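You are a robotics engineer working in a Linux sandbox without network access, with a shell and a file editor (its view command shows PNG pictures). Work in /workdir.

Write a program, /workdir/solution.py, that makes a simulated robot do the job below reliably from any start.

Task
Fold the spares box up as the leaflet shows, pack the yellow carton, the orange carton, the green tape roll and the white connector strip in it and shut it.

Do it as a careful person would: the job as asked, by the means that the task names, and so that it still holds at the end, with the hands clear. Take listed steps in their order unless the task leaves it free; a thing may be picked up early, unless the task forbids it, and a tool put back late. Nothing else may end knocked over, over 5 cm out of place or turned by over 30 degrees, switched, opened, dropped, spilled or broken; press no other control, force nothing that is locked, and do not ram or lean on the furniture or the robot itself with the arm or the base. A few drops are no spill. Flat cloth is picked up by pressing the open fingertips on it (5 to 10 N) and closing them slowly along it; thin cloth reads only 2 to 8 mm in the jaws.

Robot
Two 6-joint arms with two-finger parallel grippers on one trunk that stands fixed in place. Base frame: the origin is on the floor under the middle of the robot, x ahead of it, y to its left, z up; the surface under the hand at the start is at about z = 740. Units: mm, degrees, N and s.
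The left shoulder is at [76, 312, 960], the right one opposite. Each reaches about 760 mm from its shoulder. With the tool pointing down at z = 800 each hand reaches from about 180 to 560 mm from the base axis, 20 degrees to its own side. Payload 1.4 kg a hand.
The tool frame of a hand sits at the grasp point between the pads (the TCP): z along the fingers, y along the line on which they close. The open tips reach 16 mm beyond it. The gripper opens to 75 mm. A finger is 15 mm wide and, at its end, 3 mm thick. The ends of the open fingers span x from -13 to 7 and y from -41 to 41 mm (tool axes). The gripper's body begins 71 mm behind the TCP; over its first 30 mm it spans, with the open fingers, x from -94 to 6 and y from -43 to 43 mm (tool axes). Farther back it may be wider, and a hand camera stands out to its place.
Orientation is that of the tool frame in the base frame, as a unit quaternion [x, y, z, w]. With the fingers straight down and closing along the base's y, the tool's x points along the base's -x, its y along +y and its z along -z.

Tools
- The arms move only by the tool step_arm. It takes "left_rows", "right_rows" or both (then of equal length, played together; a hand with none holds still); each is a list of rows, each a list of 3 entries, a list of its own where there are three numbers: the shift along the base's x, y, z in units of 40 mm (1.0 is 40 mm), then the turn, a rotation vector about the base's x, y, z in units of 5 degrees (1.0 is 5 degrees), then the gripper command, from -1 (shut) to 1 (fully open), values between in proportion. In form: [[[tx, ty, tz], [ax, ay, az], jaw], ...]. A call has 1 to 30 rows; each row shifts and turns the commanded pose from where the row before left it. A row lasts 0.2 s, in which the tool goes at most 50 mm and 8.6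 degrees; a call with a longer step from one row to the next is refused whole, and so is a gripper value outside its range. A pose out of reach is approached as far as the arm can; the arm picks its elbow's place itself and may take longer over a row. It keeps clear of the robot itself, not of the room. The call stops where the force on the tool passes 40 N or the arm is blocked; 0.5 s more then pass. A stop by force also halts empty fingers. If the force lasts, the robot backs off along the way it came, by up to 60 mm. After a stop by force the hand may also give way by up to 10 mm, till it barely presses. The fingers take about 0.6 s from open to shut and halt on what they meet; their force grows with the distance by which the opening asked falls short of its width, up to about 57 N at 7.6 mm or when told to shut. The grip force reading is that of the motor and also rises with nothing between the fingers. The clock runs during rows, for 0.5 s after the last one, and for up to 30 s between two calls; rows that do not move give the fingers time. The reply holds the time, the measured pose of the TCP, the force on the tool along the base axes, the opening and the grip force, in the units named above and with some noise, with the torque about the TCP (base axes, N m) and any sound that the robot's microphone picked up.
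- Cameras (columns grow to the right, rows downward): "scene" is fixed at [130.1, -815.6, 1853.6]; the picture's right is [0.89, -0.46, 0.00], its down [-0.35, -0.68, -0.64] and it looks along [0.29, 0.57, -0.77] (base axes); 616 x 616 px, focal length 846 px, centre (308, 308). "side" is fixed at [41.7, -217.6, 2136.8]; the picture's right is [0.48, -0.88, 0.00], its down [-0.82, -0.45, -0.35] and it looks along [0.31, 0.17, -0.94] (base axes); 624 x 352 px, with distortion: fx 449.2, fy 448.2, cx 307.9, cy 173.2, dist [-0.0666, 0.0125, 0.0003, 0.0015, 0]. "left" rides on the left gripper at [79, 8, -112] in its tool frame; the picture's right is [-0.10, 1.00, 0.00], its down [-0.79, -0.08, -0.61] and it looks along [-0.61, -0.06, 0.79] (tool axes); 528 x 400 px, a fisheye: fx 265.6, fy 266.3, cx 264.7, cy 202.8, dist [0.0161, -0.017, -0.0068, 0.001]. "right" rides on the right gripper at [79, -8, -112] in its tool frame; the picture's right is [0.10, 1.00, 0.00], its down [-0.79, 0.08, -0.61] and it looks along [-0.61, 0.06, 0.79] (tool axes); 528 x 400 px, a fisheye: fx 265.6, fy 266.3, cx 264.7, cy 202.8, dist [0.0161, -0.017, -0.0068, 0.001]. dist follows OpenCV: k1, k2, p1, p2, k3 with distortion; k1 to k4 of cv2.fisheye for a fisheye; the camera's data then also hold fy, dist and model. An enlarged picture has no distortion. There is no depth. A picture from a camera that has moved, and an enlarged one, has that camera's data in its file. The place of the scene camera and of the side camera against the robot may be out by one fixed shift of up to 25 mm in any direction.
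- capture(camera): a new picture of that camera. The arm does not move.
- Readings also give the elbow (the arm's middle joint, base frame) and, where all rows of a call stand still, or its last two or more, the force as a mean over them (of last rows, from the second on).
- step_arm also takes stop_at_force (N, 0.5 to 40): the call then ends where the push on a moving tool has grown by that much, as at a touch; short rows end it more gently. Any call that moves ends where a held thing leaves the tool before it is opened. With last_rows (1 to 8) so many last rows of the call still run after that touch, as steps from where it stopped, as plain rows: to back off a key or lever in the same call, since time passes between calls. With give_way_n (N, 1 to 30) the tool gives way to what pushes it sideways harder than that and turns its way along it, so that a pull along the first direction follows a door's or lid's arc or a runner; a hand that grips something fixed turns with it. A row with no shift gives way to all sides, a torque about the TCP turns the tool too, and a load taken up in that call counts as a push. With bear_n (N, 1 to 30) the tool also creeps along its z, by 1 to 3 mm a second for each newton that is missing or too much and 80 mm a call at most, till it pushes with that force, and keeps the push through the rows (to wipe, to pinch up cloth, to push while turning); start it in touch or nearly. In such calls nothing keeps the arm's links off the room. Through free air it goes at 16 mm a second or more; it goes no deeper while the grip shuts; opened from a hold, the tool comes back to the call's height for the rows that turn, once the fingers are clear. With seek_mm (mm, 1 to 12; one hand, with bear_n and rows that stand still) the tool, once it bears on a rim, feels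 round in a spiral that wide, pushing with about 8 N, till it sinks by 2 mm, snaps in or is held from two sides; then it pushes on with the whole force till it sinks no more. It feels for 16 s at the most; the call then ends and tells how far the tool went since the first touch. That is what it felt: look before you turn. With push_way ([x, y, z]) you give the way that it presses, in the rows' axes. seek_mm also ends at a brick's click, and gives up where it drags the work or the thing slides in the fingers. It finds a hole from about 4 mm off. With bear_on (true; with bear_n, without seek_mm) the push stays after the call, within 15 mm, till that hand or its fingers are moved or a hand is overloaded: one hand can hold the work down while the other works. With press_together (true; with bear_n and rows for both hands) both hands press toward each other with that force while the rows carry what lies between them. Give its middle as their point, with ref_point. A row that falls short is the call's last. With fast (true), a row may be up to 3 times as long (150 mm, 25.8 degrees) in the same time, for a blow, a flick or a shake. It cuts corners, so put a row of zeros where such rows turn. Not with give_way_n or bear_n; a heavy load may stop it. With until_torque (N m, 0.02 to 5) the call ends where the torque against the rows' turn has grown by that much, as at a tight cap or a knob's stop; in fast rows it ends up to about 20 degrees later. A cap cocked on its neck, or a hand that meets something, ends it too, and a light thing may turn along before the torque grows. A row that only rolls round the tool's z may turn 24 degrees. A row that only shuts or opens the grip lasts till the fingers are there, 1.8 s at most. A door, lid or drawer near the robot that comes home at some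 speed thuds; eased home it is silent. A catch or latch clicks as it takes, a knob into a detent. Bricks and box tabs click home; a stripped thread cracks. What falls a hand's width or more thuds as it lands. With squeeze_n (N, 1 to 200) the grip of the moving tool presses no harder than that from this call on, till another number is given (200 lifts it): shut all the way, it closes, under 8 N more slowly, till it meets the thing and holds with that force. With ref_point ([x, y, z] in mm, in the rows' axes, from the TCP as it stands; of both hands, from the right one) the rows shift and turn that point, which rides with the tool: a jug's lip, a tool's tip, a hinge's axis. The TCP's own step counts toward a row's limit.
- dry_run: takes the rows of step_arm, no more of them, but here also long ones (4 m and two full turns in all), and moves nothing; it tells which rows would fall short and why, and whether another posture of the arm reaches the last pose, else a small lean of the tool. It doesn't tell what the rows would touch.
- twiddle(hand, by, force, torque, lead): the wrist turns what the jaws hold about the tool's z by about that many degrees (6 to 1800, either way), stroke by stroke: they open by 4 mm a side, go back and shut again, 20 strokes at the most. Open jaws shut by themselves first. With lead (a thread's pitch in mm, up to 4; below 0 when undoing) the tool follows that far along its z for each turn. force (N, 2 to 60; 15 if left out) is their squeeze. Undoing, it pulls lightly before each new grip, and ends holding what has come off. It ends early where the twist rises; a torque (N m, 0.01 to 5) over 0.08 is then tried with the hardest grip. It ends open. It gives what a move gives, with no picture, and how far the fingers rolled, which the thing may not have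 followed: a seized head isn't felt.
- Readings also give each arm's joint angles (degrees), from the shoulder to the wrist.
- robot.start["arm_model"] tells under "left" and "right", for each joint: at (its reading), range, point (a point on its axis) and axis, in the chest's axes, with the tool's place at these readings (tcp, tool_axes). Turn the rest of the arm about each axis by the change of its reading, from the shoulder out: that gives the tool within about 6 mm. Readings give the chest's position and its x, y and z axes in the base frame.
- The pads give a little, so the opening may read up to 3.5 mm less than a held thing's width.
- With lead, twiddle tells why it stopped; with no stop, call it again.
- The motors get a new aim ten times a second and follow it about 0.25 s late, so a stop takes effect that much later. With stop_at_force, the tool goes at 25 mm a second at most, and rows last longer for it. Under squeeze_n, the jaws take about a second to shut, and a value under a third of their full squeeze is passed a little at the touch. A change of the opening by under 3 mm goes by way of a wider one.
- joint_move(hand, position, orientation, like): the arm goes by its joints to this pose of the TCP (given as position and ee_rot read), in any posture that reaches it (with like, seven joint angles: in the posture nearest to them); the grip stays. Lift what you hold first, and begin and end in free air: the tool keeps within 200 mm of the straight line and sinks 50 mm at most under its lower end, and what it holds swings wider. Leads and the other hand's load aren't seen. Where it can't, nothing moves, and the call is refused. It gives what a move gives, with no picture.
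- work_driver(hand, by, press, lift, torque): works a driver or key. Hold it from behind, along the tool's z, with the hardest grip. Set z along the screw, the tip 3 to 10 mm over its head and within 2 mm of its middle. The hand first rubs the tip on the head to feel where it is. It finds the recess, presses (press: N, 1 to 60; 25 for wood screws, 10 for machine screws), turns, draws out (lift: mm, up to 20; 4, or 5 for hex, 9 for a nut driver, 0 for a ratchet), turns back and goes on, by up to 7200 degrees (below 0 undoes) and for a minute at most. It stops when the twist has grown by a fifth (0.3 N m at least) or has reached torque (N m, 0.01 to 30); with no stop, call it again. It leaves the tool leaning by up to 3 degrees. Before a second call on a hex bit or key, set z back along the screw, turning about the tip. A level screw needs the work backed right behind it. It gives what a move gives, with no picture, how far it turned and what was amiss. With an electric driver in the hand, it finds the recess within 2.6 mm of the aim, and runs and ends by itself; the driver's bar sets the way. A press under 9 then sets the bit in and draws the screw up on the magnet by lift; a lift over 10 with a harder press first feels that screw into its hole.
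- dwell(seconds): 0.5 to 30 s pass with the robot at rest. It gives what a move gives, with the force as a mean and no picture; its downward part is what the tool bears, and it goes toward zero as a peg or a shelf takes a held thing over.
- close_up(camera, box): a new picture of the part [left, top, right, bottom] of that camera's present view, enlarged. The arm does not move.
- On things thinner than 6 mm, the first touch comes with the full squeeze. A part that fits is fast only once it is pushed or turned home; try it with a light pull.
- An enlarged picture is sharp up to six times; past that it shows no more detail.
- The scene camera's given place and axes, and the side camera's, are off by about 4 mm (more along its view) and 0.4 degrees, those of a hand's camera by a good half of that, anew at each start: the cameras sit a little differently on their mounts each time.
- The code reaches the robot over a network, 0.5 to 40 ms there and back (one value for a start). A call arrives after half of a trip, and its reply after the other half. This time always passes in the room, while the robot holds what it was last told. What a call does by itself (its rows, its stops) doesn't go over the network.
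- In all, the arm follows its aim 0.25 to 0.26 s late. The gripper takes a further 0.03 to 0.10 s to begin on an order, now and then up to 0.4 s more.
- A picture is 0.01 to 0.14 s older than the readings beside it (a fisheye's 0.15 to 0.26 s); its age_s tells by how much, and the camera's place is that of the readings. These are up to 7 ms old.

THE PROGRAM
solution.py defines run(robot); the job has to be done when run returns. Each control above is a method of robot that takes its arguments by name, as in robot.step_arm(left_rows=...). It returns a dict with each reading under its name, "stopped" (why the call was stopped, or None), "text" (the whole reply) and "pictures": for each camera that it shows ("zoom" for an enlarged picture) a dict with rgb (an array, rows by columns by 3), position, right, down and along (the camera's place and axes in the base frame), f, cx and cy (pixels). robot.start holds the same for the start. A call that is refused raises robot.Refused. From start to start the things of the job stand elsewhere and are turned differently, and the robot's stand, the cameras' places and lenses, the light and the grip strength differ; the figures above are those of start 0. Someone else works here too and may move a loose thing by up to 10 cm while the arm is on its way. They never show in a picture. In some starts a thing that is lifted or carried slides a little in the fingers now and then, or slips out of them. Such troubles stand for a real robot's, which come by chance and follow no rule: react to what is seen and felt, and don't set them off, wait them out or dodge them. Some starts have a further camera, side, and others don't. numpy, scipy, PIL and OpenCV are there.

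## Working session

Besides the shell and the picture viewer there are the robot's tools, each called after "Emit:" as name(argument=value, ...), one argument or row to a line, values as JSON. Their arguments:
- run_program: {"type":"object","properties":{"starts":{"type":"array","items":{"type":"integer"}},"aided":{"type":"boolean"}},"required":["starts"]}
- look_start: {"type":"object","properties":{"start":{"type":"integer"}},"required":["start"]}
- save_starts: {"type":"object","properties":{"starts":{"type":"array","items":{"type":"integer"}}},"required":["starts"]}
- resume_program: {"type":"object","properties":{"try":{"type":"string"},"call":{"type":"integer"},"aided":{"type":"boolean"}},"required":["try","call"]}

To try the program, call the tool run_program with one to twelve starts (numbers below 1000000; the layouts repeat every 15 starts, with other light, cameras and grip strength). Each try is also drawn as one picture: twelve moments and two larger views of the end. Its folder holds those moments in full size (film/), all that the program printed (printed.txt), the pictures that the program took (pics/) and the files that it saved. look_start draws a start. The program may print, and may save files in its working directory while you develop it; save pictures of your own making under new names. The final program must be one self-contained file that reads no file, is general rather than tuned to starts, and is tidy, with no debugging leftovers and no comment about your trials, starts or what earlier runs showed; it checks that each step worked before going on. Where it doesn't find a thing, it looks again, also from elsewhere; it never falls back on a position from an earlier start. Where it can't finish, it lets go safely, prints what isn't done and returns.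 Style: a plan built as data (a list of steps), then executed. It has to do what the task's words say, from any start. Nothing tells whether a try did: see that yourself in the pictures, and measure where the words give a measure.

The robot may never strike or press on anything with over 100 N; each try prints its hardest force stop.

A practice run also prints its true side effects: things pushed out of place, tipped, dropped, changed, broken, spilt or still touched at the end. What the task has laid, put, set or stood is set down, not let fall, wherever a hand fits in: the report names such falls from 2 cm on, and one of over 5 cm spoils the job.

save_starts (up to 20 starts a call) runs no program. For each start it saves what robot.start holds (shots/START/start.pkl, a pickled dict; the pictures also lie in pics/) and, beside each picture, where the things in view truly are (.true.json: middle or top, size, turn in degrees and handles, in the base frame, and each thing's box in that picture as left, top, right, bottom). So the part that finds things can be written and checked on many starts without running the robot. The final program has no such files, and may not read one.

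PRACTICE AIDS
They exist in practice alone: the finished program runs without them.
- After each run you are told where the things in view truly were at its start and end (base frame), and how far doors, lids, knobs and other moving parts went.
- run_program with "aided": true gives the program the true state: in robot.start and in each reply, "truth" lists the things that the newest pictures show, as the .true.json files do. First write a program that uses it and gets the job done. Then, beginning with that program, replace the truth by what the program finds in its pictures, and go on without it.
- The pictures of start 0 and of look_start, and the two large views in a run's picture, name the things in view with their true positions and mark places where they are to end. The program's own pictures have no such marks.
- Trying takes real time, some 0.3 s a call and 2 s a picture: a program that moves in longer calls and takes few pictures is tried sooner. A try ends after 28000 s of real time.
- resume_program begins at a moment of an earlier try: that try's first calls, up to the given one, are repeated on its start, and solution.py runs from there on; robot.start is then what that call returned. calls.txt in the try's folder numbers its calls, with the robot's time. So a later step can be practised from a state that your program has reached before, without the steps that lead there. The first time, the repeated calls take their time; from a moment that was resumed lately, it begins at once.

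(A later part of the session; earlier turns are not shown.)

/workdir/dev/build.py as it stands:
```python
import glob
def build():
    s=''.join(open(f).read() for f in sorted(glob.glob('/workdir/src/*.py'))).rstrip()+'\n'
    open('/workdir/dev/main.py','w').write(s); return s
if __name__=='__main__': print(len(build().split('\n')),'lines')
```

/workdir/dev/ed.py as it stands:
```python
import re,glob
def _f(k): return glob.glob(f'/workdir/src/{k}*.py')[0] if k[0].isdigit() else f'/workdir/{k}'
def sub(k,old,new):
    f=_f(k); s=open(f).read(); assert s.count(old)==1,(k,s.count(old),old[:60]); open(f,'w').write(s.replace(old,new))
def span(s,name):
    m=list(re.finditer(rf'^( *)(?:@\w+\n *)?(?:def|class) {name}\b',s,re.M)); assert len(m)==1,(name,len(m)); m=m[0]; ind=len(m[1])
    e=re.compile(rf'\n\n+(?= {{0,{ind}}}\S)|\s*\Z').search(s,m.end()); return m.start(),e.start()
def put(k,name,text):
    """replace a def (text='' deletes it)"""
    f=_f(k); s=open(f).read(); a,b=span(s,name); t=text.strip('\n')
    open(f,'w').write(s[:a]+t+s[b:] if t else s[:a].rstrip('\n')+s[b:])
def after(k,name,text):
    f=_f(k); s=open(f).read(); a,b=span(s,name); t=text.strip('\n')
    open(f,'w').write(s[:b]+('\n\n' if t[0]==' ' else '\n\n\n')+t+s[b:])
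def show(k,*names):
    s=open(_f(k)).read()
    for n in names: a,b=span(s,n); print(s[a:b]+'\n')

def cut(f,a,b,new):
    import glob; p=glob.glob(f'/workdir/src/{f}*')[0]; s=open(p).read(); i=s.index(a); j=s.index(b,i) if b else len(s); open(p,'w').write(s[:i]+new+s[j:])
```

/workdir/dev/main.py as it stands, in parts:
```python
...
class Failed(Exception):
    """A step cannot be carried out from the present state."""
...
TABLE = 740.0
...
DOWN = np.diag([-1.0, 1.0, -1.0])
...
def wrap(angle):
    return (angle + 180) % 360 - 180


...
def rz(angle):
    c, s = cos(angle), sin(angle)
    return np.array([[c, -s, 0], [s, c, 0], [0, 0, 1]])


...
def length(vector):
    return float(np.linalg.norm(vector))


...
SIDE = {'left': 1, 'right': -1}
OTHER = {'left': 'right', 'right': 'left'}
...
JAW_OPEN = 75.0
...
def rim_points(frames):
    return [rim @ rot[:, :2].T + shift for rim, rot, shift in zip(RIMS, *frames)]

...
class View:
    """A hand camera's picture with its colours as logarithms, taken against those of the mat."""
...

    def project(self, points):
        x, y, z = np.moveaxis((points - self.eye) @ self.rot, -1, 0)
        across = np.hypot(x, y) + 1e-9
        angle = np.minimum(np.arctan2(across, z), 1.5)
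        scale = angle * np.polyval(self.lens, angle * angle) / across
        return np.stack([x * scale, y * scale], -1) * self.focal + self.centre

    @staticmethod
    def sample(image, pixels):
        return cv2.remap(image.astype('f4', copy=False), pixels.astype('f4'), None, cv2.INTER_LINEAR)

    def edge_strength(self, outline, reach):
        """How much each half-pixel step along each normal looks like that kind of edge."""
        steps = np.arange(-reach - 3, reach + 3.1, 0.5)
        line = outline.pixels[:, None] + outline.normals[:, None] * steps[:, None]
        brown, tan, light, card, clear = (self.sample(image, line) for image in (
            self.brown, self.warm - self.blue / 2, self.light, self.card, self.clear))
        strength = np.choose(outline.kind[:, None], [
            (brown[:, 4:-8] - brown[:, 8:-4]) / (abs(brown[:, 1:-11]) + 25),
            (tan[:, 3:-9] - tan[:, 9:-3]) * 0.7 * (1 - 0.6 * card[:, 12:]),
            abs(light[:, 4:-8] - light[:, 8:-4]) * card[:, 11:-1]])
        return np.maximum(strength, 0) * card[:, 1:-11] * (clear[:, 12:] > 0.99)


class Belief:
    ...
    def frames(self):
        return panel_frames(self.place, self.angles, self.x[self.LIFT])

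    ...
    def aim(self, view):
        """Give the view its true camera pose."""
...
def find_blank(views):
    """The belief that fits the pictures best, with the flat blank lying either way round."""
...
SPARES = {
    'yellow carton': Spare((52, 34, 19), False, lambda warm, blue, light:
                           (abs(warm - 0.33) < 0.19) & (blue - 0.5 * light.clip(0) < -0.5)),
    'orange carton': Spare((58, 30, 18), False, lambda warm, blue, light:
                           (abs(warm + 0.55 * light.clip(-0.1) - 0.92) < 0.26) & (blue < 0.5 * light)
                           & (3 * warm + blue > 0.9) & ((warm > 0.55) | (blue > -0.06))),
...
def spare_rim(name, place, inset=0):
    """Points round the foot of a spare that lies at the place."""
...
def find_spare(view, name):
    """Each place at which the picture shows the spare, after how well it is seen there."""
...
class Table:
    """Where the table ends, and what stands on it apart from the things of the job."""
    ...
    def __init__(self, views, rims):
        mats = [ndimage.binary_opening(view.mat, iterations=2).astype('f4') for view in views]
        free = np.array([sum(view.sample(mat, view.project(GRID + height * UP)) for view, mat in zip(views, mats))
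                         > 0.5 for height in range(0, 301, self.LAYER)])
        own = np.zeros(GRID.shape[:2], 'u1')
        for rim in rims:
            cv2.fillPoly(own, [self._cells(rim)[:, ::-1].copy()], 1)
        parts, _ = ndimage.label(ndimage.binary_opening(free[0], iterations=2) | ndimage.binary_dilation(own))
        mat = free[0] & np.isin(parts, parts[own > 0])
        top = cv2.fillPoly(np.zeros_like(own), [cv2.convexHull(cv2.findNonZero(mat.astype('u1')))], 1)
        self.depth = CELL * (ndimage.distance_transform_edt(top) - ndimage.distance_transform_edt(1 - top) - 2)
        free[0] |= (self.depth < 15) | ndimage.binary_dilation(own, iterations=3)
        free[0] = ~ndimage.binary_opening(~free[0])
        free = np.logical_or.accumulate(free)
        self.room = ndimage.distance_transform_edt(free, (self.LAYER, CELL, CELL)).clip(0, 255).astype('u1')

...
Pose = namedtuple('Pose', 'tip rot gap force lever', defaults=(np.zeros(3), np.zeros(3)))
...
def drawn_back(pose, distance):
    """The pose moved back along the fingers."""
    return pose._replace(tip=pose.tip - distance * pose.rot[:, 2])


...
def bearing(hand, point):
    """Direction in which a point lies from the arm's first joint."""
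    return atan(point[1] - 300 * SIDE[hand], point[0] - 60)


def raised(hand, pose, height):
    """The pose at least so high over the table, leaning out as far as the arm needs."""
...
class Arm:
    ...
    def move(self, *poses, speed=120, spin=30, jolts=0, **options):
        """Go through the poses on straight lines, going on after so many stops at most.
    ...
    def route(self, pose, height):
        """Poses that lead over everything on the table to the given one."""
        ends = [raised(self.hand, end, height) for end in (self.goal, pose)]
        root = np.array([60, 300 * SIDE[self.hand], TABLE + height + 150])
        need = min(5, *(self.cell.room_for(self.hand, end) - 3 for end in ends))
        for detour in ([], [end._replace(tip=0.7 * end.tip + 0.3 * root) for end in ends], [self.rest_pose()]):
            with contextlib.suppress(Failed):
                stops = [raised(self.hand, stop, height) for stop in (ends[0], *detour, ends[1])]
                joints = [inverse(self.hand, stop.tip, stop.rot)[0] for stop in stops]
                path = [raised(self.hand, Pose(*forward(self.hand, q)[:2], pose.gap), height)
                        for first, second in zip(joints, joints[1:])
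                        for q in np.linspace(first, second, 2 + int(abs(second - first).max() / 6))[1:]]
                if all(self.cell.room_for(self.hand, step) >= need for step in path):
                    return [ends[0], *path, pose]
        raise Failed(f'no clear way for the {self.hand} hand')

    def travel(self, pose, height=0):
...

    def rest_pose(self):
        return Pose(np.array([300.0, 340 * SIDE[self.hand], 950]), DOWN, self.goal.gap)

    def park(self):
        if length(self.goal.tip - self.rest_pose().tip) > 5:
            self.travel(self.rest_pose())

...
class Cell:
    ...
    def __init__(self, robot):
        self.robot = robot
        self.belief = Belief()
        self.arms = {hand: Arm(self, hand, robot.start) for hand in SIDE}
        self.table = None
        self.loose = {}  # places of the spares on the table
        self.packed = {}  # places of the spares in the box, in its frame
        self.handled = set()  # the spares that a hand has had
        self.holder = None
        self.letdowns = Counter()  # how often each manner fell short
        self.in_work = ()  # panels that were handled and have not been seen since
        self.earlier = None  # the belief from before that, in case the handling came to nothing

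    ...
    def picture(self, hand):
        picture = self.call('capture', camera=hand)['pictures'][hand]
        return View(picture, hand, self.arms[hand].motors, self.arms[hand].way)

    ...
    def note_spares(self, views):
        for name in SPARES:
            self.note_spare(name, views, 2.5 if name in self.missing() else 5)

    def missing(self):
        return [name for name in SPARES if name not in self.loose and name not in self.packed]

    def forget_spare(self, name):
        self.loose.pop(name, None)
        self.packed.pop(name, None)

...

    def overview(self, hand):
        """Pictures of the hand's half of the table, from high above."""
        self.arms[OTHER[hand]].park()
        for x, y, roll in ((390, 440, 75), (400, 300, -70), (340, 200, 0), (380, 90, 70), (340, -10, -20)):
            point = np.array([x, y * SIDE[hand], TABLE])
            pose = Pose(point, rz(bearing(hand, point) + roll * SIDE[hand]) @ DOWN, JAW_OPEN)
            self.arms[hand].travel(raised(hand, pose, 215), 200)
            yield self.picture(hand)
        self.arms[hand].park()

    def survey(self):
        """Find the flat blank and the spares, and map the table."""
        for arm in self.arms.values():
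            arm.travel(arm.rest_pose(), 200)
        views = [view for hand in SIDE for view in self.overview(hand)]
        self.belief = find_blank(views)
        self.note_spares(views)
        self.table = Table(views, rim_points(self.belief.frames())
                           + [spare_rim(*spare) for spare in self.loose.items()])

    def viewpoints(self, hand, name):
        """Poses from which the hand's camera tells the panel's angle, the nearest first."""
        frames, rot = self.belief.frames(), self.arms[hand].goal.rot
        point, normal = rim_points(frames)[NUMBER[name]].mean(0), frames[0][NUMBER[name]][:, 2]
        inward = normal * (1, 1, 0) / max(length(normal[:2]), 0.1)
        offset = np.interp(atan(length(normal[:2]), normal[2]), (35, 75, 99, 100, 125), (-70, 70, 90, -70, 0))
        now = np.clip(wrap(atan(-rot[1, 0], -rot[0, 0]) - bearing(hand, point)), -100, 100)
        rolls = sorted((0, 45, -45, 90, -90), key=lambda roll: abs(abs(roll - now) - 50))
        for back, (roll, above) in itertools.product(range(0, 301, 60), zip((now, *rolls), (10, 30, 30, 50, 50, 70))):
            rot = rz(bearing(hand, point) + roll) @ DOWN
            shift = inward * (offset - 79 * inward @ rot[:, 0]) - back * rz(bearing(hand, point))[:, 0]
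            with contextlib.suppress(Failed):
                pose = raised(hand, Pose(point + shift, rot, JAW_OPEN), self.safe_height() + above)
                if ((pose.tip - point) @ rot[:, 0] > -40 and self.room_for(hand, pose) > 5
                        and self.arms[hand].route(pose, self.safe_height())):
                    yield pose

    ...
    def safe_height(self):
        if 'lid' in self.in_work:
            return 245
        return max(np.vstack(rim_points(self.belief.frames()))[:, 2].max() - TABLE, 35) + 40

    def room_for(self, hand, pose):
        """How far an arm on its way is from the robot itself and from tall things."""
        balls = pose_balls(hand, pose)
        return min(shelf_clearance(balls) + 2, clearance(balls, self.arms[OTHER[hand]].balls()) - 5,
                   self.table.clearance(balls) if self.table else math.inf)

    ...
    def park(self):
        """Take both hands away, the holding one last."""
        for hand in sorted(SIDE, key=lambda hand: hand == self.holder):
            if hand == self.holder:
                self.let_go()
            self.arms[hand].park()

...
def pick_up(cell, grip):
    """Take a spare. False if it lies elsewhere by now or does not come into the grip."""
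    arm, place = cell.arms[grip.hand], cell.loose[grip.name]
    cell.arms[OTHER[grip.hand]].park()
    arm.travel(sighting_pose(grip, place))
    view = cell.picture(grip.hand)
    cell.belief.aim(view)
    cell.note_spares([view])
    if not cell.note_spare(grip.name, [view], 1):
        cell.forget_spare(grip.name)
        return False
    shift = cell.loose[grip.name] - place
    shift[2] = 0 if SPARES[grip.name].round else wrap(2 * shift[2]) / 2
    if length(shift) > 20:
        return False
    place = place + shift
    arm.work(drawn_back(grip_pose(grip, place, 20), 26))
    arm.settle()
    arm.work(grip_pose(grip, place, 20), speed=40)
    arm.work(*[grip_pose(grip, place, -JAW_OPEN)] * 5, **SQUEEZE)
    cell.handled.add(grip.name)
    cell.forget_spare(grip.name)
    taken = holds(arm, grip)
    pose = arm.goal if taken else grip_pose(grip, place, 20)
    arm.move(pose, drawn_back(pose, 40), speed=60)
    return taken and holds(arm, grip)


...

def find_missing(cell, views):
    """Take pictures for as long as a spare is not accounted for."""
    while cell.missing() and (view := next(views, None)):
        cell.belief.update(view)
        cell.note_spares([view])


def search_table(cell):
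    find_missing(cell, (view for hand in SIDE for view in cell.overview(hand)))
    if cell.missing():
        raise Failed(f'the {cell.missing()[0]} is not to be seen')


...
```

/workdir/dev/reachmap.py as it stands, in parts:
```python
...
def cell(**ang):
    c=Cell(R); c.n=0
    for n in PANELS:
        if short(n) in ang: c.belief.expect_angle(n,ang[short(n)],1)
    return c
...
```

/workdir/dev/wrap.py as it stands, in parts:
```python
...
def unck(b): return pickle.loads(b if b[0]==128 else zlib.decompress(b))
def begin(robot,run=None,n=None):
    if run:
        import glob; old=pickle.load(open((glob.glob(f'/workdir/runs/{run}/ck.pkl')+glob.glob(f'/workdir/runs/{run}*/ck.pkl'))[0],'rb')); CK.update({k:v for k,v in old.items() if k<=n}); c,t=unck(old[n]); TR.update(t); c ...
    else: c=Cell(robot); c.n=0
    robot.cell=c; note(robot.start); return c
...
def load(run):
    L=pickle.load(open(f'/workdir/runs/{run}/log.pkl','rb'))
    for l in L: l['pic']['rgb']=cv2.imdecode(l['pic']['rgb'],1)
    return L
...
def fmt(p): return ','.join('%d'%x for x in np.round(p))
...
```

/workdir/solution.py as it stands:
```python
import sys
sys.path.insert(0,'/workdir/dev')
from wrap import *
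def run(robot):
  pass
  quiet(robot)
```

View /workdir/dev/a.png

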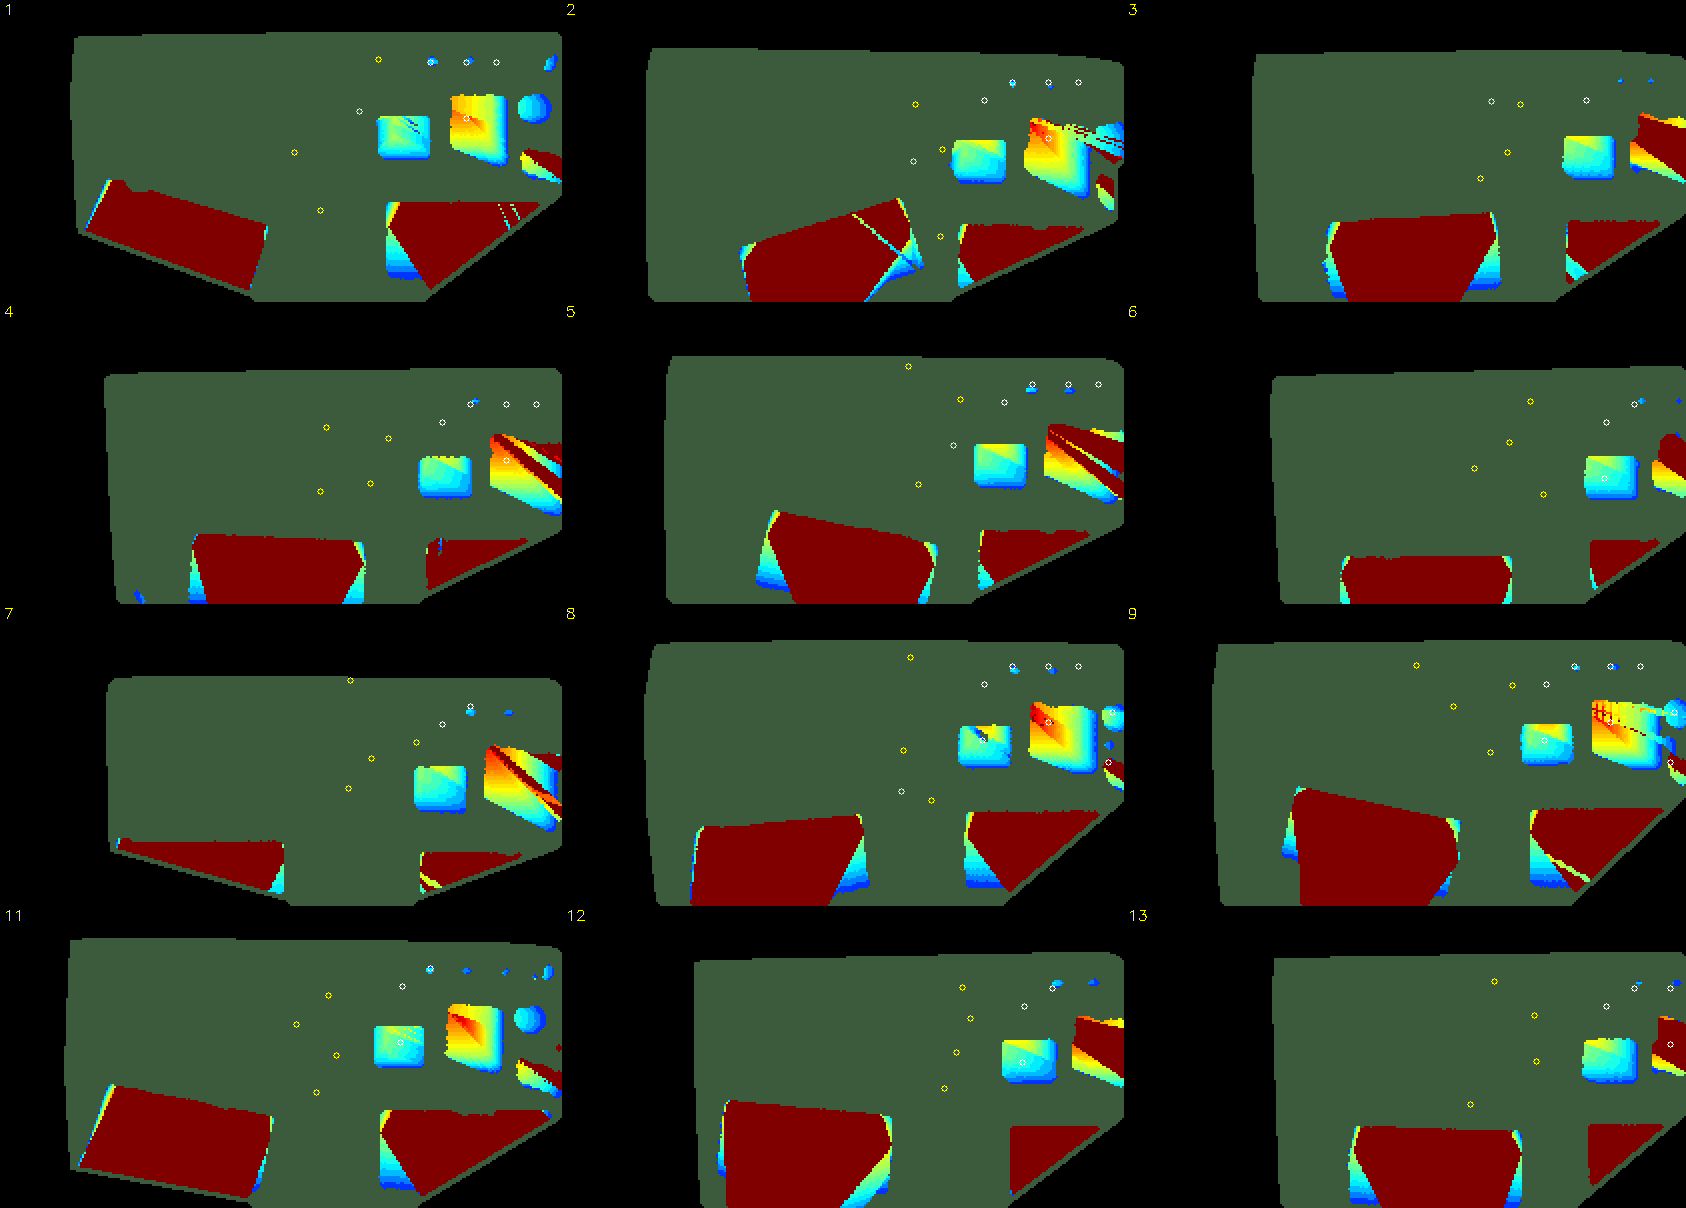

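```bash
cd /workdir/dev; export OMP_NUM_THREADS=1 OPENBLAS_NUM_THREADS=1; python3 - <<'EOF'
from wrap import *
rows=[]
for run,P in (('115_start1',(350,255)),('115_start4',(450,355)),('115_start8',(350,305)),('113_start12',(400,355))):
    ck=pickle.load(open(f'/workdir/runs/{run}/ck.pkl','rb')); c=unck(ck[min(ck)])[0]; row=[]
    for l in load(run)[:5]:
        v=View(l['pic'],l['hand'],l['motors'],l['way']); c.belief.aim(v)
        x,y=np.clip(v.project(np.array([*P,755.])),0,(527,399)).astype(int)
        g=cv2.morphologyEx(v.light,cv2.MORPH_GRADIENT,np.ones((3,3),'u1'))
        m=np.dstack([~v.mat*255,(g>0.12)*255,(g>0.25)*255]).astype('u1')
        for im in (l['pic']['rgb'][...,::-1],m): row.append(cv2.resize(cv2.copyMakeBorder(im,40,40,40,40,0)[y:y+80,x:x+80],None,fx=2,fy=2,interpolation=0))
    rows.append(np.hstack(row))
cv2.imwrite('a.png',np.vstack(rows))
EOF
```

```text
(no output)
```

View /workdir/dev/a.png

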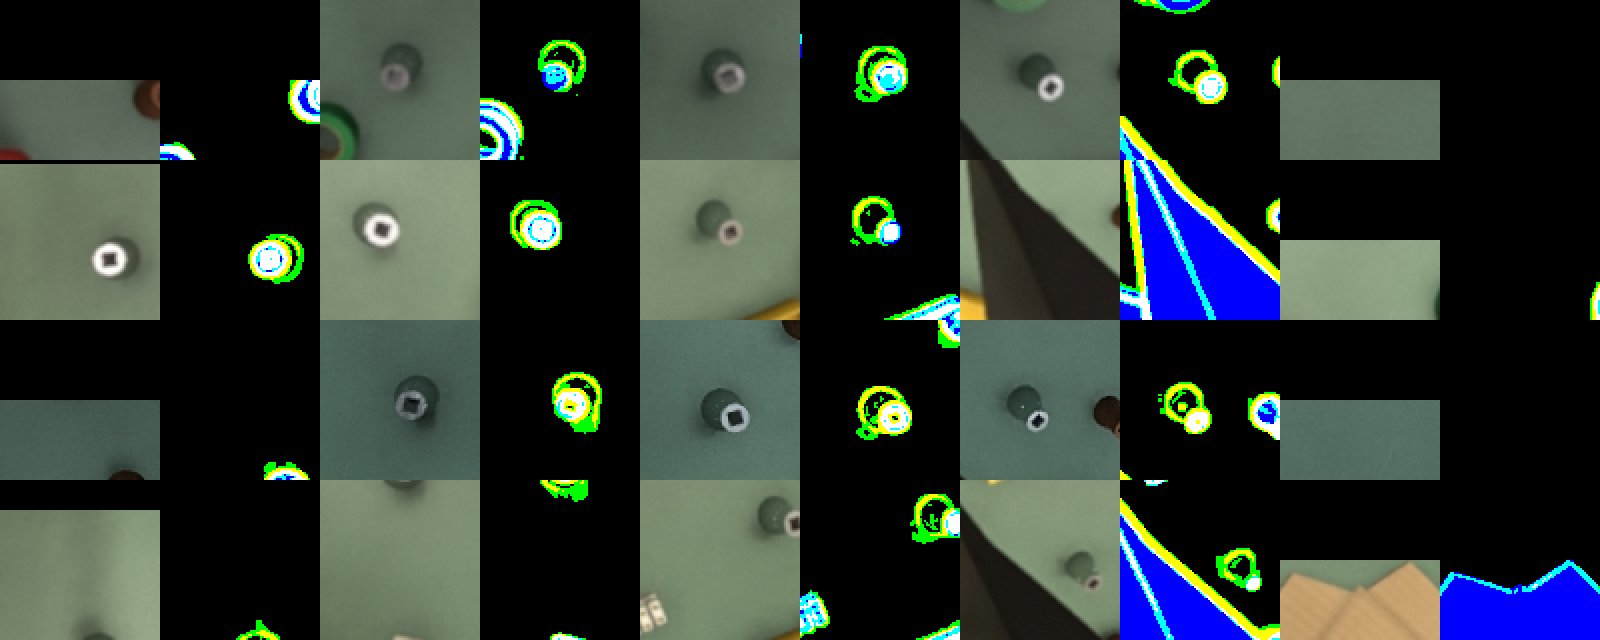

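```bash
cd /workdir/dev; export OMP_NUM_THREADS=1 OPENBLAS_NUM_THREADS=1; python3 - <<'EOF'
from ed import *
sub('45',"""        mats = [ndimage.binary_opening(view.mat, iterations=2).astype('f4') for view in views]
""","""        mats = [self._bare_mat(view) for view in views]
""")
sub('45',"""    @staticmethod
    def _cells""",'''    @staticmethod
    def _bare_mat(view):
        """Wide patches of mat without any outline in them, since shiny things take on its colour."""
        smooth = cv2.morphologyEx(view.light, cv2.MORPH_GRADIENT, np.ones((3, 3), 'u1')) < 0.17
        bare = cv2.medianBlur((view.mat & smooth).astype('u1'), 3)
        return cv2.morphologyEx(bare, cv2.MORPH_OPEN, cv2.getStructuringElement(cv2.MORPH_ELLIPSE, (21, 21)))

    @staticmethod
    def _cells''')
EOF
python3 maps.py 1 2 3 4 5 6 7 8 9 11 12 13
```

```text
1 btn 0 rb 0 cg 0 rb 0
2 btn 0 rb 0 rb 0 cg 0 nb 0
3 nb 0
4 rb 7 btn 7 rb 0 nb 11 cg 0
5 rb 5 btn 10 rb 0 nb 5
6 nb 5 rb 5 st 0
7 nb 0 rb 0
8 cg 0 rb 0 btn 0 rb 0 hl 25 nb 0 bh 15 st 0
9 cg 0 btn 0 rb 0 rb 0 hl 20 nb 0 bh 10 st 0
11 nb 0 st 0 rb 0
12 nb 5 rb 0 st 0
13 rb 0 btn 0 rb 7 nb 5 cg 0
```

View /workdir/dev/a.png

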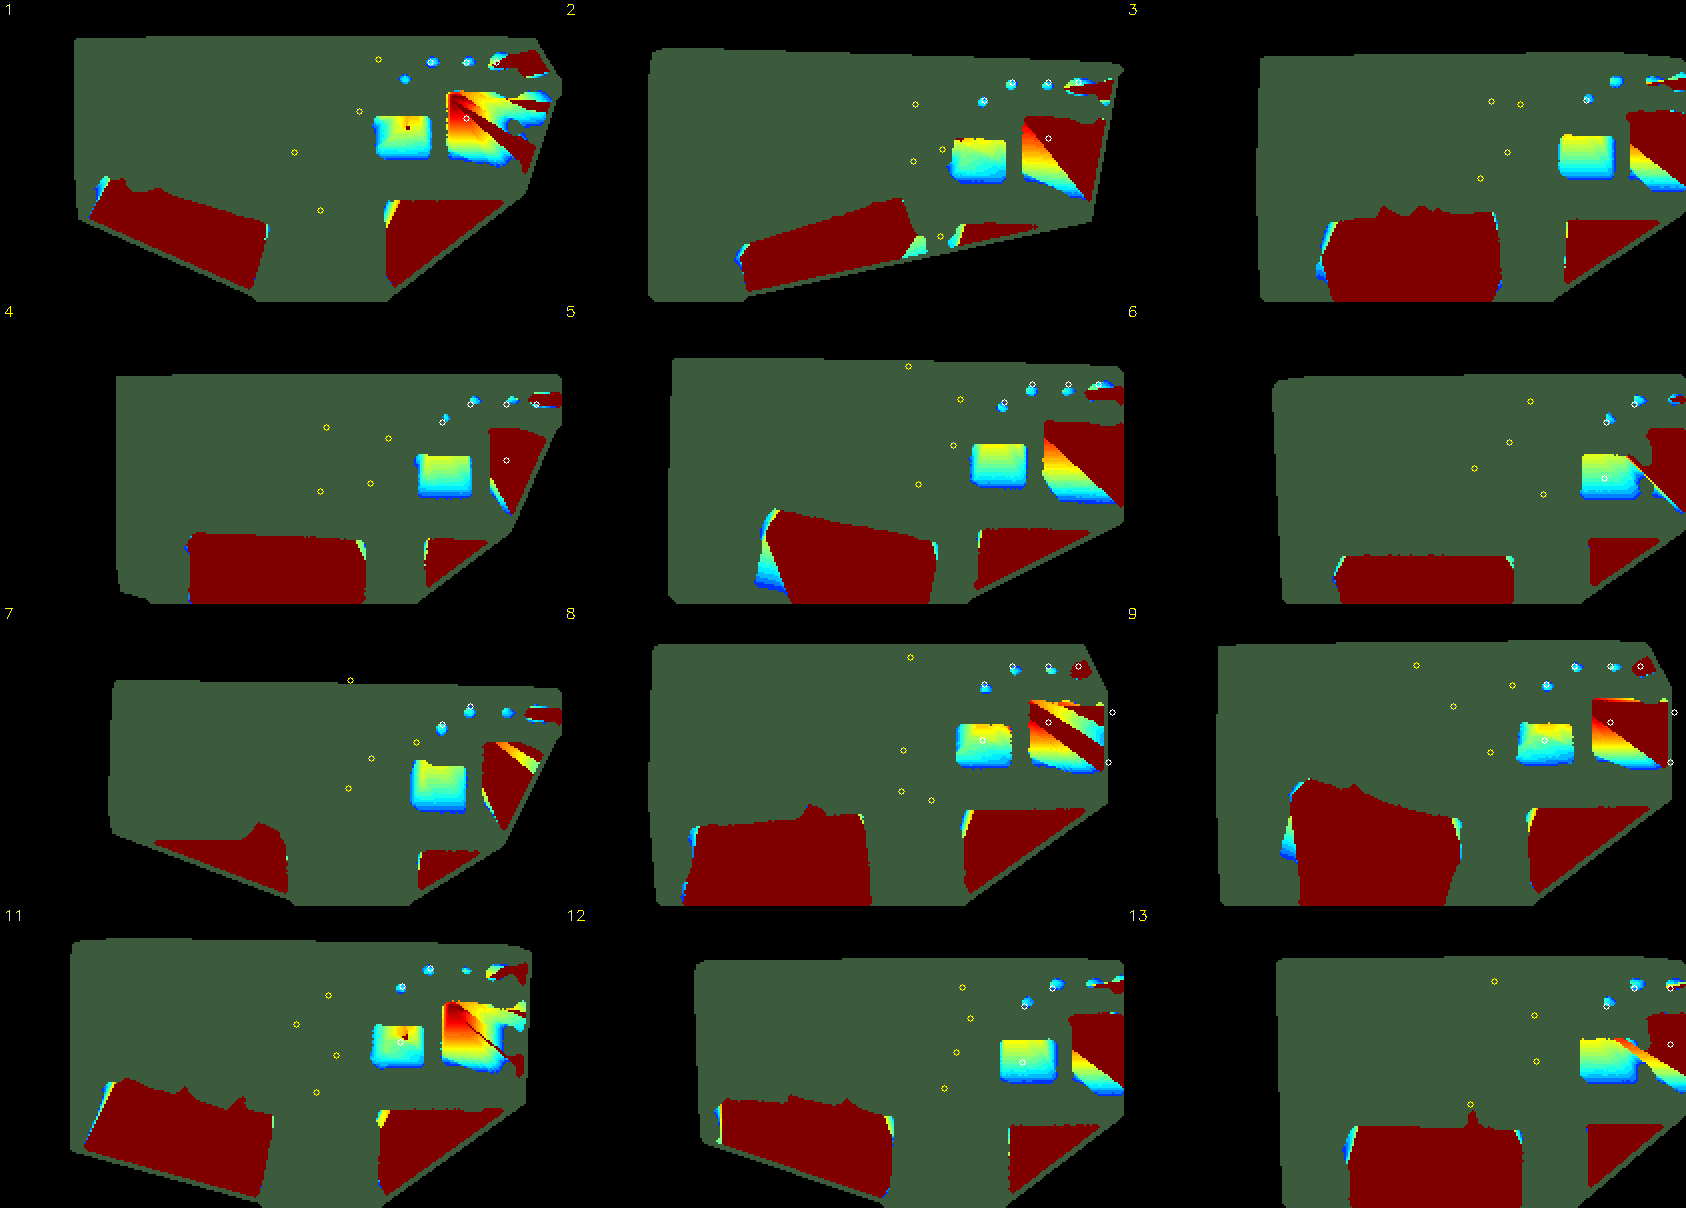

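```bash
cd /workdir/dev; export OMP_NUM_THREADS=1 OPENBLAS_NUM_THREADS=1; python3 - <<'EOF'
from ed import *
sub('45',"""        mats = [self._bare_mat(view) for view in views]
""","""        mats = [ndimage.binary_opening(view.mat, iterations=2).astype('f4') for view in views]
""")
sub('45',"""        free[0] |= (self.depth < 15) | ndimage.binary_dilation(own, iterations=3)
        free[0] = ~ndimage.binary_opening(~free[0])
        free = np.logical_or.accumulate(free)
""","""        unknown = (self.depth >= 15) & ~ndimage.binary_dilation(own, iterations=3)
        free[0] = ~ndimage.binary_opening(unknown & ~free[0])
        free = np.logical_or.accumulate(free)
        free[:4] &= ~(unknown & self._small_things(views))
""")
cut('45','    @staticmethod\n    def _bare_mat','    @staticmethod\n    def _cells','''    @staticmethod
    def _small_things(views):
        """Small islands in the smooth mat, since shiny things take on its colour."""
        covered, disc = True, cv2.getStructuringElement(cv2.MORPH_ELLIPSE, (21, 21))
        for view in views:
            smooth = cv2.morphologyEx(view.light, cv2.MORPH_GRADIENT, np.ones((3, 3), 'u1')) < 0.17
            bare = cv2.morphologyEx(cv2.medianBlur((view.mat & smooth).astype('u1'), 3), cv2.MORPH_OPEN, disc)
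            covered &= view.sample(bare, view.project(GRID + 8 * UP)) < 0.5
        parts, _ = ndimage.label(ndimage.binary_opening(covered))
        return np.bincount(parts.ravel())[parts] < 100

''')
EOF
python3 maps.py 1 2 3 4 5 6 7 8 9 10 11 12 13 14; python3 -c "
import cv2; i=cv2.imread('a.png'); cv2.imwrite('a.png',cv2.resize(i,None,fx=.7,fy=.7,interpolation=3))"
```

```text
1 btn 0 rb 60 cg 0 rb 0
2 btn 0 rb 65 rb 0 cg 0 nb 0
3 nb 0
4 rb 7 btn 5 rb 47 nb 11 cg 0
5 rb 5 btn 10 rb 61 nb 7
6 nb 0 rb 0 st 0
7 nb 0 rb 5
8 cg 0 rb 55 btn 5 rb 0 hl 0 nb 0 bh 0 st 0
9 cg 0 btn 0 rb 50 rb 0 hl 0 nb 0 bh 0 st 0
10 cg 0 rb 33 btn 0 rb 0 hl 0
11 nb 0 st 0 rb 0
12 nb 5 rb 5 st 0
13 rb 0 btn 0 rb 7 nb 5 cg 0
14 btn 0 rb 0 rb 31 cg 0 nb 0
```

View /workdir/dev/a.png

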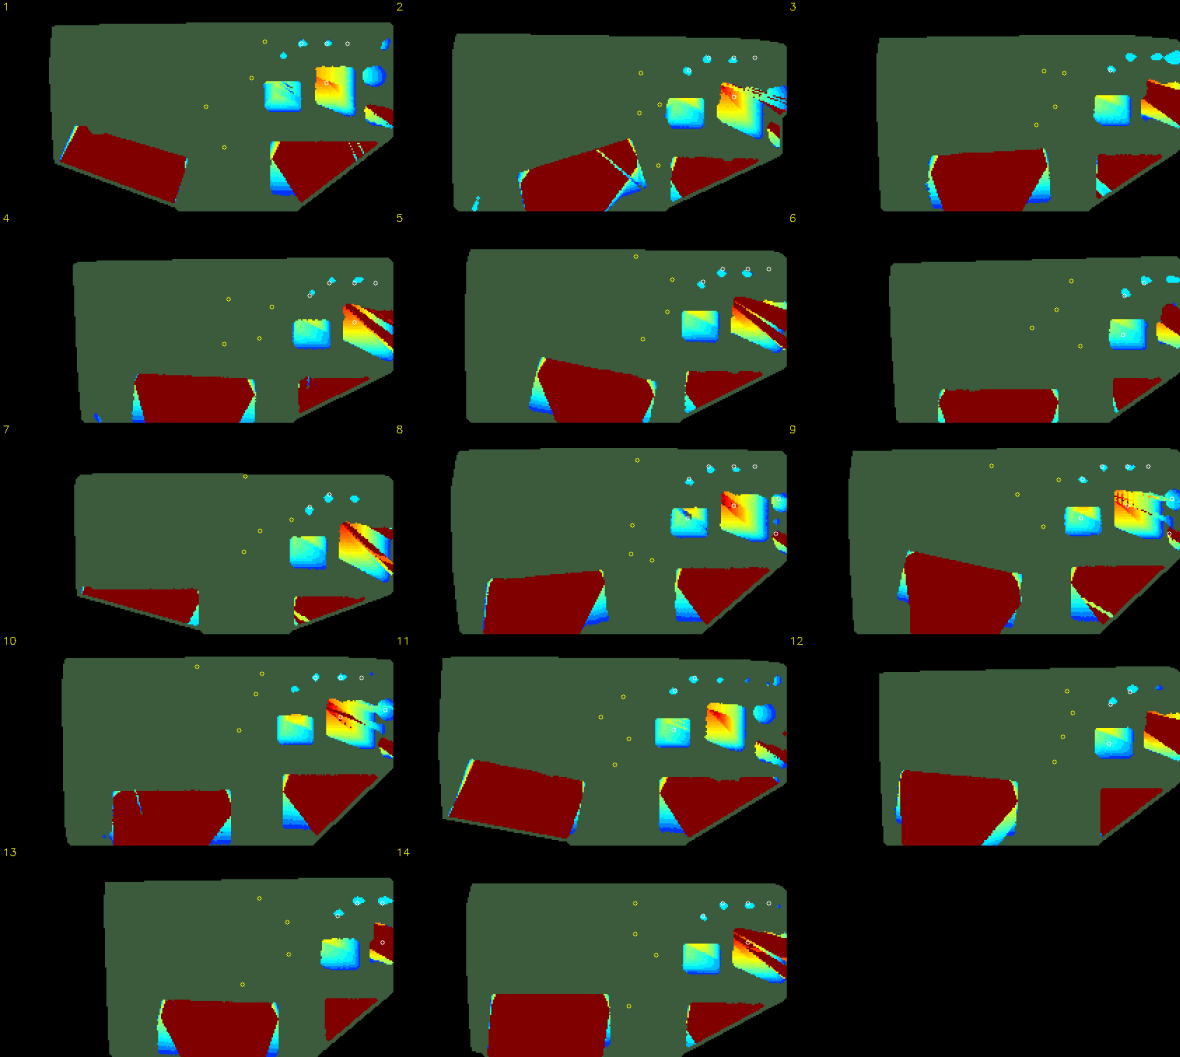

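```bash
cd /workdir/dev; export OMP_NUM_THREADS=1 OPENBLAS_NUM_THREADS=1; python3 - <<'EOF'
from ed import *
cut('60','    def overview(self, hand):','    def viewpoints','''    def overview(self, hand):
        """Pictures of the hand's half of the table, from high above and each time from elsewhere."""
        aside, turned = ((0, 1), (-50, -1), (35, 0.4), (-25, -0.5))[self.overviews[hand] % 4]
        self.overviews[hand] += 1
        self.arms[OTHER[hand]].park()
        for x, y, roll in ((390, 440, 75), (400, 300, -70), (340, 200, 0), (380, 90, 70), (340, -10, -20)):
            point = np.array([x, (y + aside) * SIDE[hand], TABLE])
            pose = Pose(point, rz(bearing(hand, point) + roll * turned * SIDE[hand]) @ DOWN, JAW_OPEN)
            if self.arms[hand].visit(pose, 215, 200):
                yield self.picture(hand)
        self.arms[hand].park()

    def survey(self):
        """Find the flat blank and the spares, and map the table."""
        for arm in self.arms.values():
            arm.travel(arm.rest_pose(), 200)
        views = [view for hand in SIDE for view in self.overview(hand)]
        self.belief = find_blank(views)
        self.note_spares(views)
        self.account_for_spares()
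        self.table = Table(views, rim_points(self.belief.frames())
                           + [spare_rim(*spare) for spare in self.loose.items()])

''')
sub('60','''    def forget_spare(self''','''    def account_for_spares(self):
        if self.missing():
            raise Failed(f'the {self.missing()[0]} is not to be seen')

    def forget_spare(self''')
sub('75','''    if cell.missing():
        raise Failed(f'the {cell.missing()[0]} is not to be seen')
''','''    cell.account_for_spares()
''')
sub('50','''    def rest_pose(self):''','''    def visit(self, pose, height, on_the_way=0):
        """Go to a pose at that height to look from there. False if there is no room or no way."""
        try:
            pose = raised(self.hand, pose, height)
            self.route(pose, max(on_the_way, self.cell.safe_height()))
        except Failed:
            return False
        if roomy := self.cell.room_for(self.hand, pose) > 5:
            self.travel(pose, on_the_way)
        return roomy

    def rest_pose(self):''')
cut('75','        with contextlib.suppress(Failed):\n            pose = raised(hand, Pose(point - 45','\n\ndef find_missing','''        if cell.arms[hand].visit(Pose(point - 45 * rot[:, 0], rot, JAW_OPEN), cell.safe_height()):
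            yield cell.picture(hand)
''')
EOF
python3 build.py; rm -f /tmp/mock/s*.pkl; (python3 mock.py p0 p1 p2 p3 p4 p5 p6 p7 > /tmp/m1.txt 2>&1 &  python3 mock.py p8 p9 p10 p11 p12 p13 p14 > /tmp/m2.txt 2>&1; wait); cat /tmp/m1.txt /tmp/m2.txt | sed -E 's/\[[lr] [a-z]+ m-?[0-9]+( held)?\] /./g; s/ -> box [-0-9,]+//g; s/ m[0-9]+\]/]/g; s/ 0s\|/|/g; s/ pick//g; s/ s0\]/]/g' | cut -c1-700
```

```text
2107 lines
L0 483,-186,19 |0 4s| ...[r slide 442,-186,27] ...|1 2s| ....|2 1s| ..|3| [r slide 422,-186,11] .|4| .|5| .|6| ...[r slide 422,-186,3] ...|7 2s| ..|8| [l white t0 l24] [r yello t0 l34] [l orang t270 l34] [l green t120 l46] -> table 315,175,150 [r green t270 l24] |9 1s| .|10| .|11| |12| END
L1 449,-326,18 |0 3s| ......|1 2s| ...[r slide 388,-296,2] .|2 2s| .|3| .|4| .|5| .|6| .......|7 2s| ..|8| [r white t0 l34] [r green t330 l24] [r orang t0 l34] [l yello t270 l46] -> table 280,70,0 [r yello t90 l0] |9 1s| [r slide 368,-176,-5] .|10 15s| .|11| |12| END
L2 474,-231,-4 |0 3s| ...[r slide 454,-230,-3] ...|1 1s| ....|2 1s| .|3| .|4| .|5| .|6| [r slide 434,-230,4] ....[r slide 434,-260,12] ...|7 2s| ..|8| Traceback (most recent call last):
  File "/workdir/dev/mock.py", line 44, in <module>
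    c=go(Mock(ST)) if 'p' in a else runpy.run_path('/workdir/solution.py')['run'](Mock(ST)); print('END')
      ~~^^^^^^^^^^
  File "/workdir/dev/wrap.py", line 132, in go
    VERB[:]=verb.get(k,[0]); r=attempt(c,PLAN[k]); c.step=k+1
                               ~~~~~~~^^^^^^^^^^^
  File "/workdir/dev/main.py", line 2092, in attempt
    return step.action(cell, *step.arguments)
           ~~~~~~~~~~~^^^^^^^^^^^^^^^^^^^^^^^
  File "/workdir/dev/main.py", line 2049, in pack
    search_table(cell)
    ~~~~~~~~~~~~^^^^^^
  File "/workdir/dev/main.py", line 2000, in search_table
    find_missing(cell, (view for hand in SIDE for view in cell.overview(hand)))
    ~~~~~~~~~~~~^^^^^^^^^^^^^^^^^^^^^^^^^^^^^^^^^^^^^^^^^^^^^^^^^^^^^^^^^^^^^^^
  File "/workdir/dev/main.py", line 1994, in find_missing
    while cell.missing() and (view := next(views, None)):
                                      ~~~~^^^^^^^^^^^^^
  File "/workdir/dev/main.py", line 2000, in <genexpr>
    find_missing(cell, (view for hand in SIDE for view in cell.overview(hand)))
                                                          ~~~~~~~~~~~~~^^^^^^
  File "/workdir/dev/main.py", line 1132, in overview
    aside, turned = ((0, 1), (-50, -1), (35, 0.4), (-25, -0.5))[self.overviews[hand] % 4]
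                                                                ^^^^^^^^^^^^^^
AttributeError: 'Cell' object has no attribute 'overviews'. Did you mean: 'overview'?
L8 457,-311,-15 |0 4s| ......|1 2s| ....|2 1s| .|3| .|4| .|5| .|6| [r slide 437,-310,-6] ...[r slide 437,-310,1] ...|7 2s| ..|8| [r yello t270 l0] [l white t0 l0] -> table 280,0,30 [r white t0 l0] [l orang t0 l46] -> table 280,0,240 [r orang t180 l12] [l green t150 l34] -> table 280,0,60 [r green t30 l0] |9 2s| [r slide 377,-220,-14] .|10 20s| .|11| |12| END
L9 428,-272,-21 |0 3s| ......|1 2s| ...[r slide 367,-271,-28] .|2 2s| .|3| [r slide 387,-271,-20] .|4| .|5| .|6| [r slide 367,-271,-28] ...[r slide 367,-331,-12] ...|7 2s| ..|8| [r white t0 l24] [r green t30 l0] [r orang t270 l34] [l yello t0 l12] -> table 280,0,210 [r yello t270 l12] |9 1s| [r slide 347,-241,-20] .|10 9s| .|11| |12| END
L10 406,-264,-1 |0 4s| ......|1 2s| ....|2 1s| .|3| .|4| .|5| .|6| [r slide 405,-263,-9] ...[r slide 385,-293,-1] ...|7 2s| ..|8| [r white t0 l24] [r yello t90 l34] [r green t60 l12] -> table 259,-48,104 
FAILED at 347 the right hand cannot rise over [267. -51. 830.]
END
L11 436,-387,-20 |0 3s| ......|1 2s| ...[r slide 395,-387,-4] .|2 2s| .|3| [r slide 375,-387,-12] .|4| .|5| .|6| ......|7 2s| ..|8| [r yello t270 l12] [r orang t0 l12] [r green t210 l34] [l white t0 l41] -> table 315,0,240 [r white t180 l12] |9 1s| [r slide 355,-237,-20] .|10 23s| .|11| |12| END
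L12 471,-152,-15 |0 4s| ...[r slide 410,-152,-15] ...|1 2s| ....|2 1s| .|3| .|4| .|5| .|6| ...[r slide 390,-152,-7] ...|7 2s| ..|8| [l white t180 l24] [l yello t270 l12] [l green t120 l24] [l orang t180 l34] |9 1s| .|10| .|11| |12| END
L13 412,-58,-159 |0 4s| ...[r slide 391,-58,-167] ...|1 2s| ...[l slide 411,-58,-175] .|2 2s| ..|3| [r slide 391,-58,-167] .|4| [r slide 391,1,-199] .|5 2s| [l slide 371,1,-191] .|6| ..[l slide 391,1,-175] ...|7 2s| ..|8| [l white t180 l34] [l yello t270 l0] [l green t90 l0] [l orang t0 l12] |9 1s| .|10| .|11| |12| END
L14 443,-265,-14 |0 4s| ......|1 2s| ....|2 1s| .|3| .|4| .|5| .|6| [r slide 422,-264,-6] ...[r slide 422,-264,9] ...|7 2s| ..|8| [r yello t270 l24] [r green t210 l34] [l white t0 l12] -> table 350,105,0 [r white t0 l12] [l orang t180 l46 s16] -> table 350,105,60 [r orang t0 l12] |9 2s| [r slide 382,-204,-6] .|10 7s| .|11| |12| END
```

```bash
cd /workdir/dev; export OMP_NUM_THREADS=1 OPENBLAS_NUM_THREADS=1; python3 - <<'EOF'
from ed import *
sub('60',"""        self.holder = None
        self.letdowns""","""        self.holder = None
        self.overviews = Counter()
        self.letdowns""")
sub('dev/wrap.py',"c.handled=getattr(","c.overviews=getattr(c,'overviews',Counter()); c.handled=getattr(")
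sub('75',"""    view = cell.picture(grip.hand)
    cell.belief.aim(view)
""","""    view, entry = cell.picture(grip.hand), arm.goal
    cell.belief.aim(view)
""")
sub('75',"""    arm.move(pose, drawn_back(pose, 40), speed=60)""","""    arm.move(pose, drawn_back(pose, 40), entry._replace(gap=pose.gap), speed=60)""")
EOF
python3 build.py; python3 - <<'EOF'
from wrap import *
import glob
for run in sorted(glob.glob('/workdir/runs/1[01]*')):
    run=os.path.basename(run)
    try: ck=pickle.load(open(f'/workdir/runs/{run}/ck.pkl','rb')); L=load(run)[:10]
    except Exception: continue
    if not L or L[0]['n']>6: continue
    c=unck(ck[min(ck)])[0]; del ck
    V=[View(l['pic'],l['hand'],l['motors'],l['way']) for l in L]
    for v in V: c.belief.aim(v)
    out=[]
    for n in SPARES:
        f=sorted((x for v in V for x in find_spare(v,n)),key=lambda x:-x[0]); far=[x for x in f if length((x[1]-f[0][1])[:2])>35]
        out.append('%s %.1f %s'%(n[0],f[0][0],fmt(f[0][1][:2]))+(' rival %.1f'%far[0][0] if far else '') if f else n[0]+' none')
    print(run,' | '.join(out))
EOF
```

```text
2108 lines
108_start10 y 9.3 359,163 | o 8.2 484,104 | g 4.9 259,-48 | w 7.5 285,188
108_start14 y 9.0 360,111 | o 5.9 721,81 | g 8.3 471,111 | w 5.3 545,184
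108_start2 y none | o 4.0 555,122 | g 8.5 411,127 | w 4.2 739,187
108_start5 y 9.1 403,239 | o 7.9 610,128 | g 8.7 320,110 | w 4.9 516,221
109_start10 y 9.3 358,164 | o 8.1 484,104 | g 4.8 259,-48 | w 7.2 285,188
109_start14 y 9.0 361,111 | o 5.8 721,84 | g 8.3 467,112 | w 5.4 545,185
109_start2 y none | o 4.3 554,122 | g 8.5 411,128 | w 4.4 739,187
109_start5 y 9.1 404,239 | o 7.9 610,127 | g 8.8 321,111 | w 4.9 516,221
113_start1 y 7.2 664,63 | o 8.0 427,150 | g 8.0 297,202 | w 7.2 525,-7
113_start11 y 9.2 376,68 | o 8.0 447,-16 | g 8.5 524,84 | w 4.8 615,34
113_start12 y 8.4 342,256 | o 6.5 597,209 | g 7.1 506,239 | w 5.3 421,278
113_start3 y 9.5 409,240 rival 1.7 | o 7.4 527,208 | g 8.6 401,168 | w 4.7 594,152
113_start6 y 8.1 554,129 | o 7.0 389,269 | g 7.3 495,214 | w 6.1 618,306
113_start7 y 7.8 550,173 | o 8.1 506,289 | g 7.8 351,125 | w 5.5 617,113
113_start8 y 9.8 292,122 | o 6.1 644,172 | g 6.9 623,97 | w 6.0 523,107 rival 2.5
113_start9 y 7.9 526,168 | o 9.1 359,224 | g 9.3 311,-19 | w 7.5 411,73
115_start1 y 7.2 664,63 | o 8.0 426,150 | g 8.0 297,201 | w 7.1 524,-7
115_start11 y 9.3 376,68 | o 8.0 448,-16 | g 8.5 524,84 | w 5.0 615,34
115_start13 y 9.8 415,275 rival 0.5 | o 7.6 329,175 | g 8.3 529,283 | w 4.2 627,116
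115_start4 y 8.7 477,228 | o 5.4 452,68 | g 7.3 588,177 | w 5.7 610,53
115_start6 y 8.0 554,129 | o 7.0 389,269 | g 7.4 495,214 | w 5.9 618,306
115_start8 y 9.8 291,122 | o 6.1 644,172 | g 6.7 623,98 | w 6.1 523,108 rival 2.2
115_start9 y 7.5 526,168 | o 9.3 358,225 | g 9.3 310,-19 | w 7.7 410,73
```

```bash
cd /workdir/dev; export OMP_NUM_THREADS=1 OPENBLAS_NUM_THREADS=1; python3 - <<'EOF'
from wrap import *
import main
run='109_start2'; ck=pickle.load(open(f'/workdir/runs/{run}/ck.pkl','rb')); c=unck(ck[min(ck)])[0]; L=load(run)[:10]; name='yellow carton'
P=[l['truth'][name]['centre'] for l in L if name in l['truth']][0]; print(P); r1=[];r2=[]
for l in L:
    v=View(l['pic'],l['hand'],l['motors'],l['way']); c.belief.aim(v)
    x,y=np.clip(v.project(np.array(P,float)),0,(527,399)).astype(int)
    m=np.dstack([~v.mat*255,SPARES[name].coloured(v.warm,v.blue,v.light)*255,(v.clear==0)*255]).astype('u1')
    for r,im in ((r1,l['pic']['rgb'][...,::-1]),(r2,m)): r.append(cv2.copyMakeBorder(im,75,75,75,75,0)[y:y+150,x:x+150])
cv2.imwrite('a.png',np.vstack([np.hstack(r1),np.hstack(r2)]))
EOF
grep -o "\[. pick yello[^[]*" ../runs/109_start2/trace.txt; grep -A1 survey ../runs/109_start2/trace.txt
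```

```text
[523.0, 201.0, 749.0]
[l pick yello t90 l0 s0] 517 True gap 51.3 525,189,176 / 523,202,176 z785 t1 -> table 315,105,120 524 315,105,120 / 320,110,121 z749 t0
[r pick yello t0 l12 s0] 536 True gap 33.6 314,112,120 / 319,103,122 z779 t1 -> box 42,-30,0 544 484,-262,12 / 492,-254,14 z752 t0
26 survey 474,-231,-4 /483,-224,-3 t0 l=0/? [174.5 242.5]
{'y': '522,190,172', 'o': '554,122,42', 'g': '411,128,94', 'w': '739,187,0'}
```

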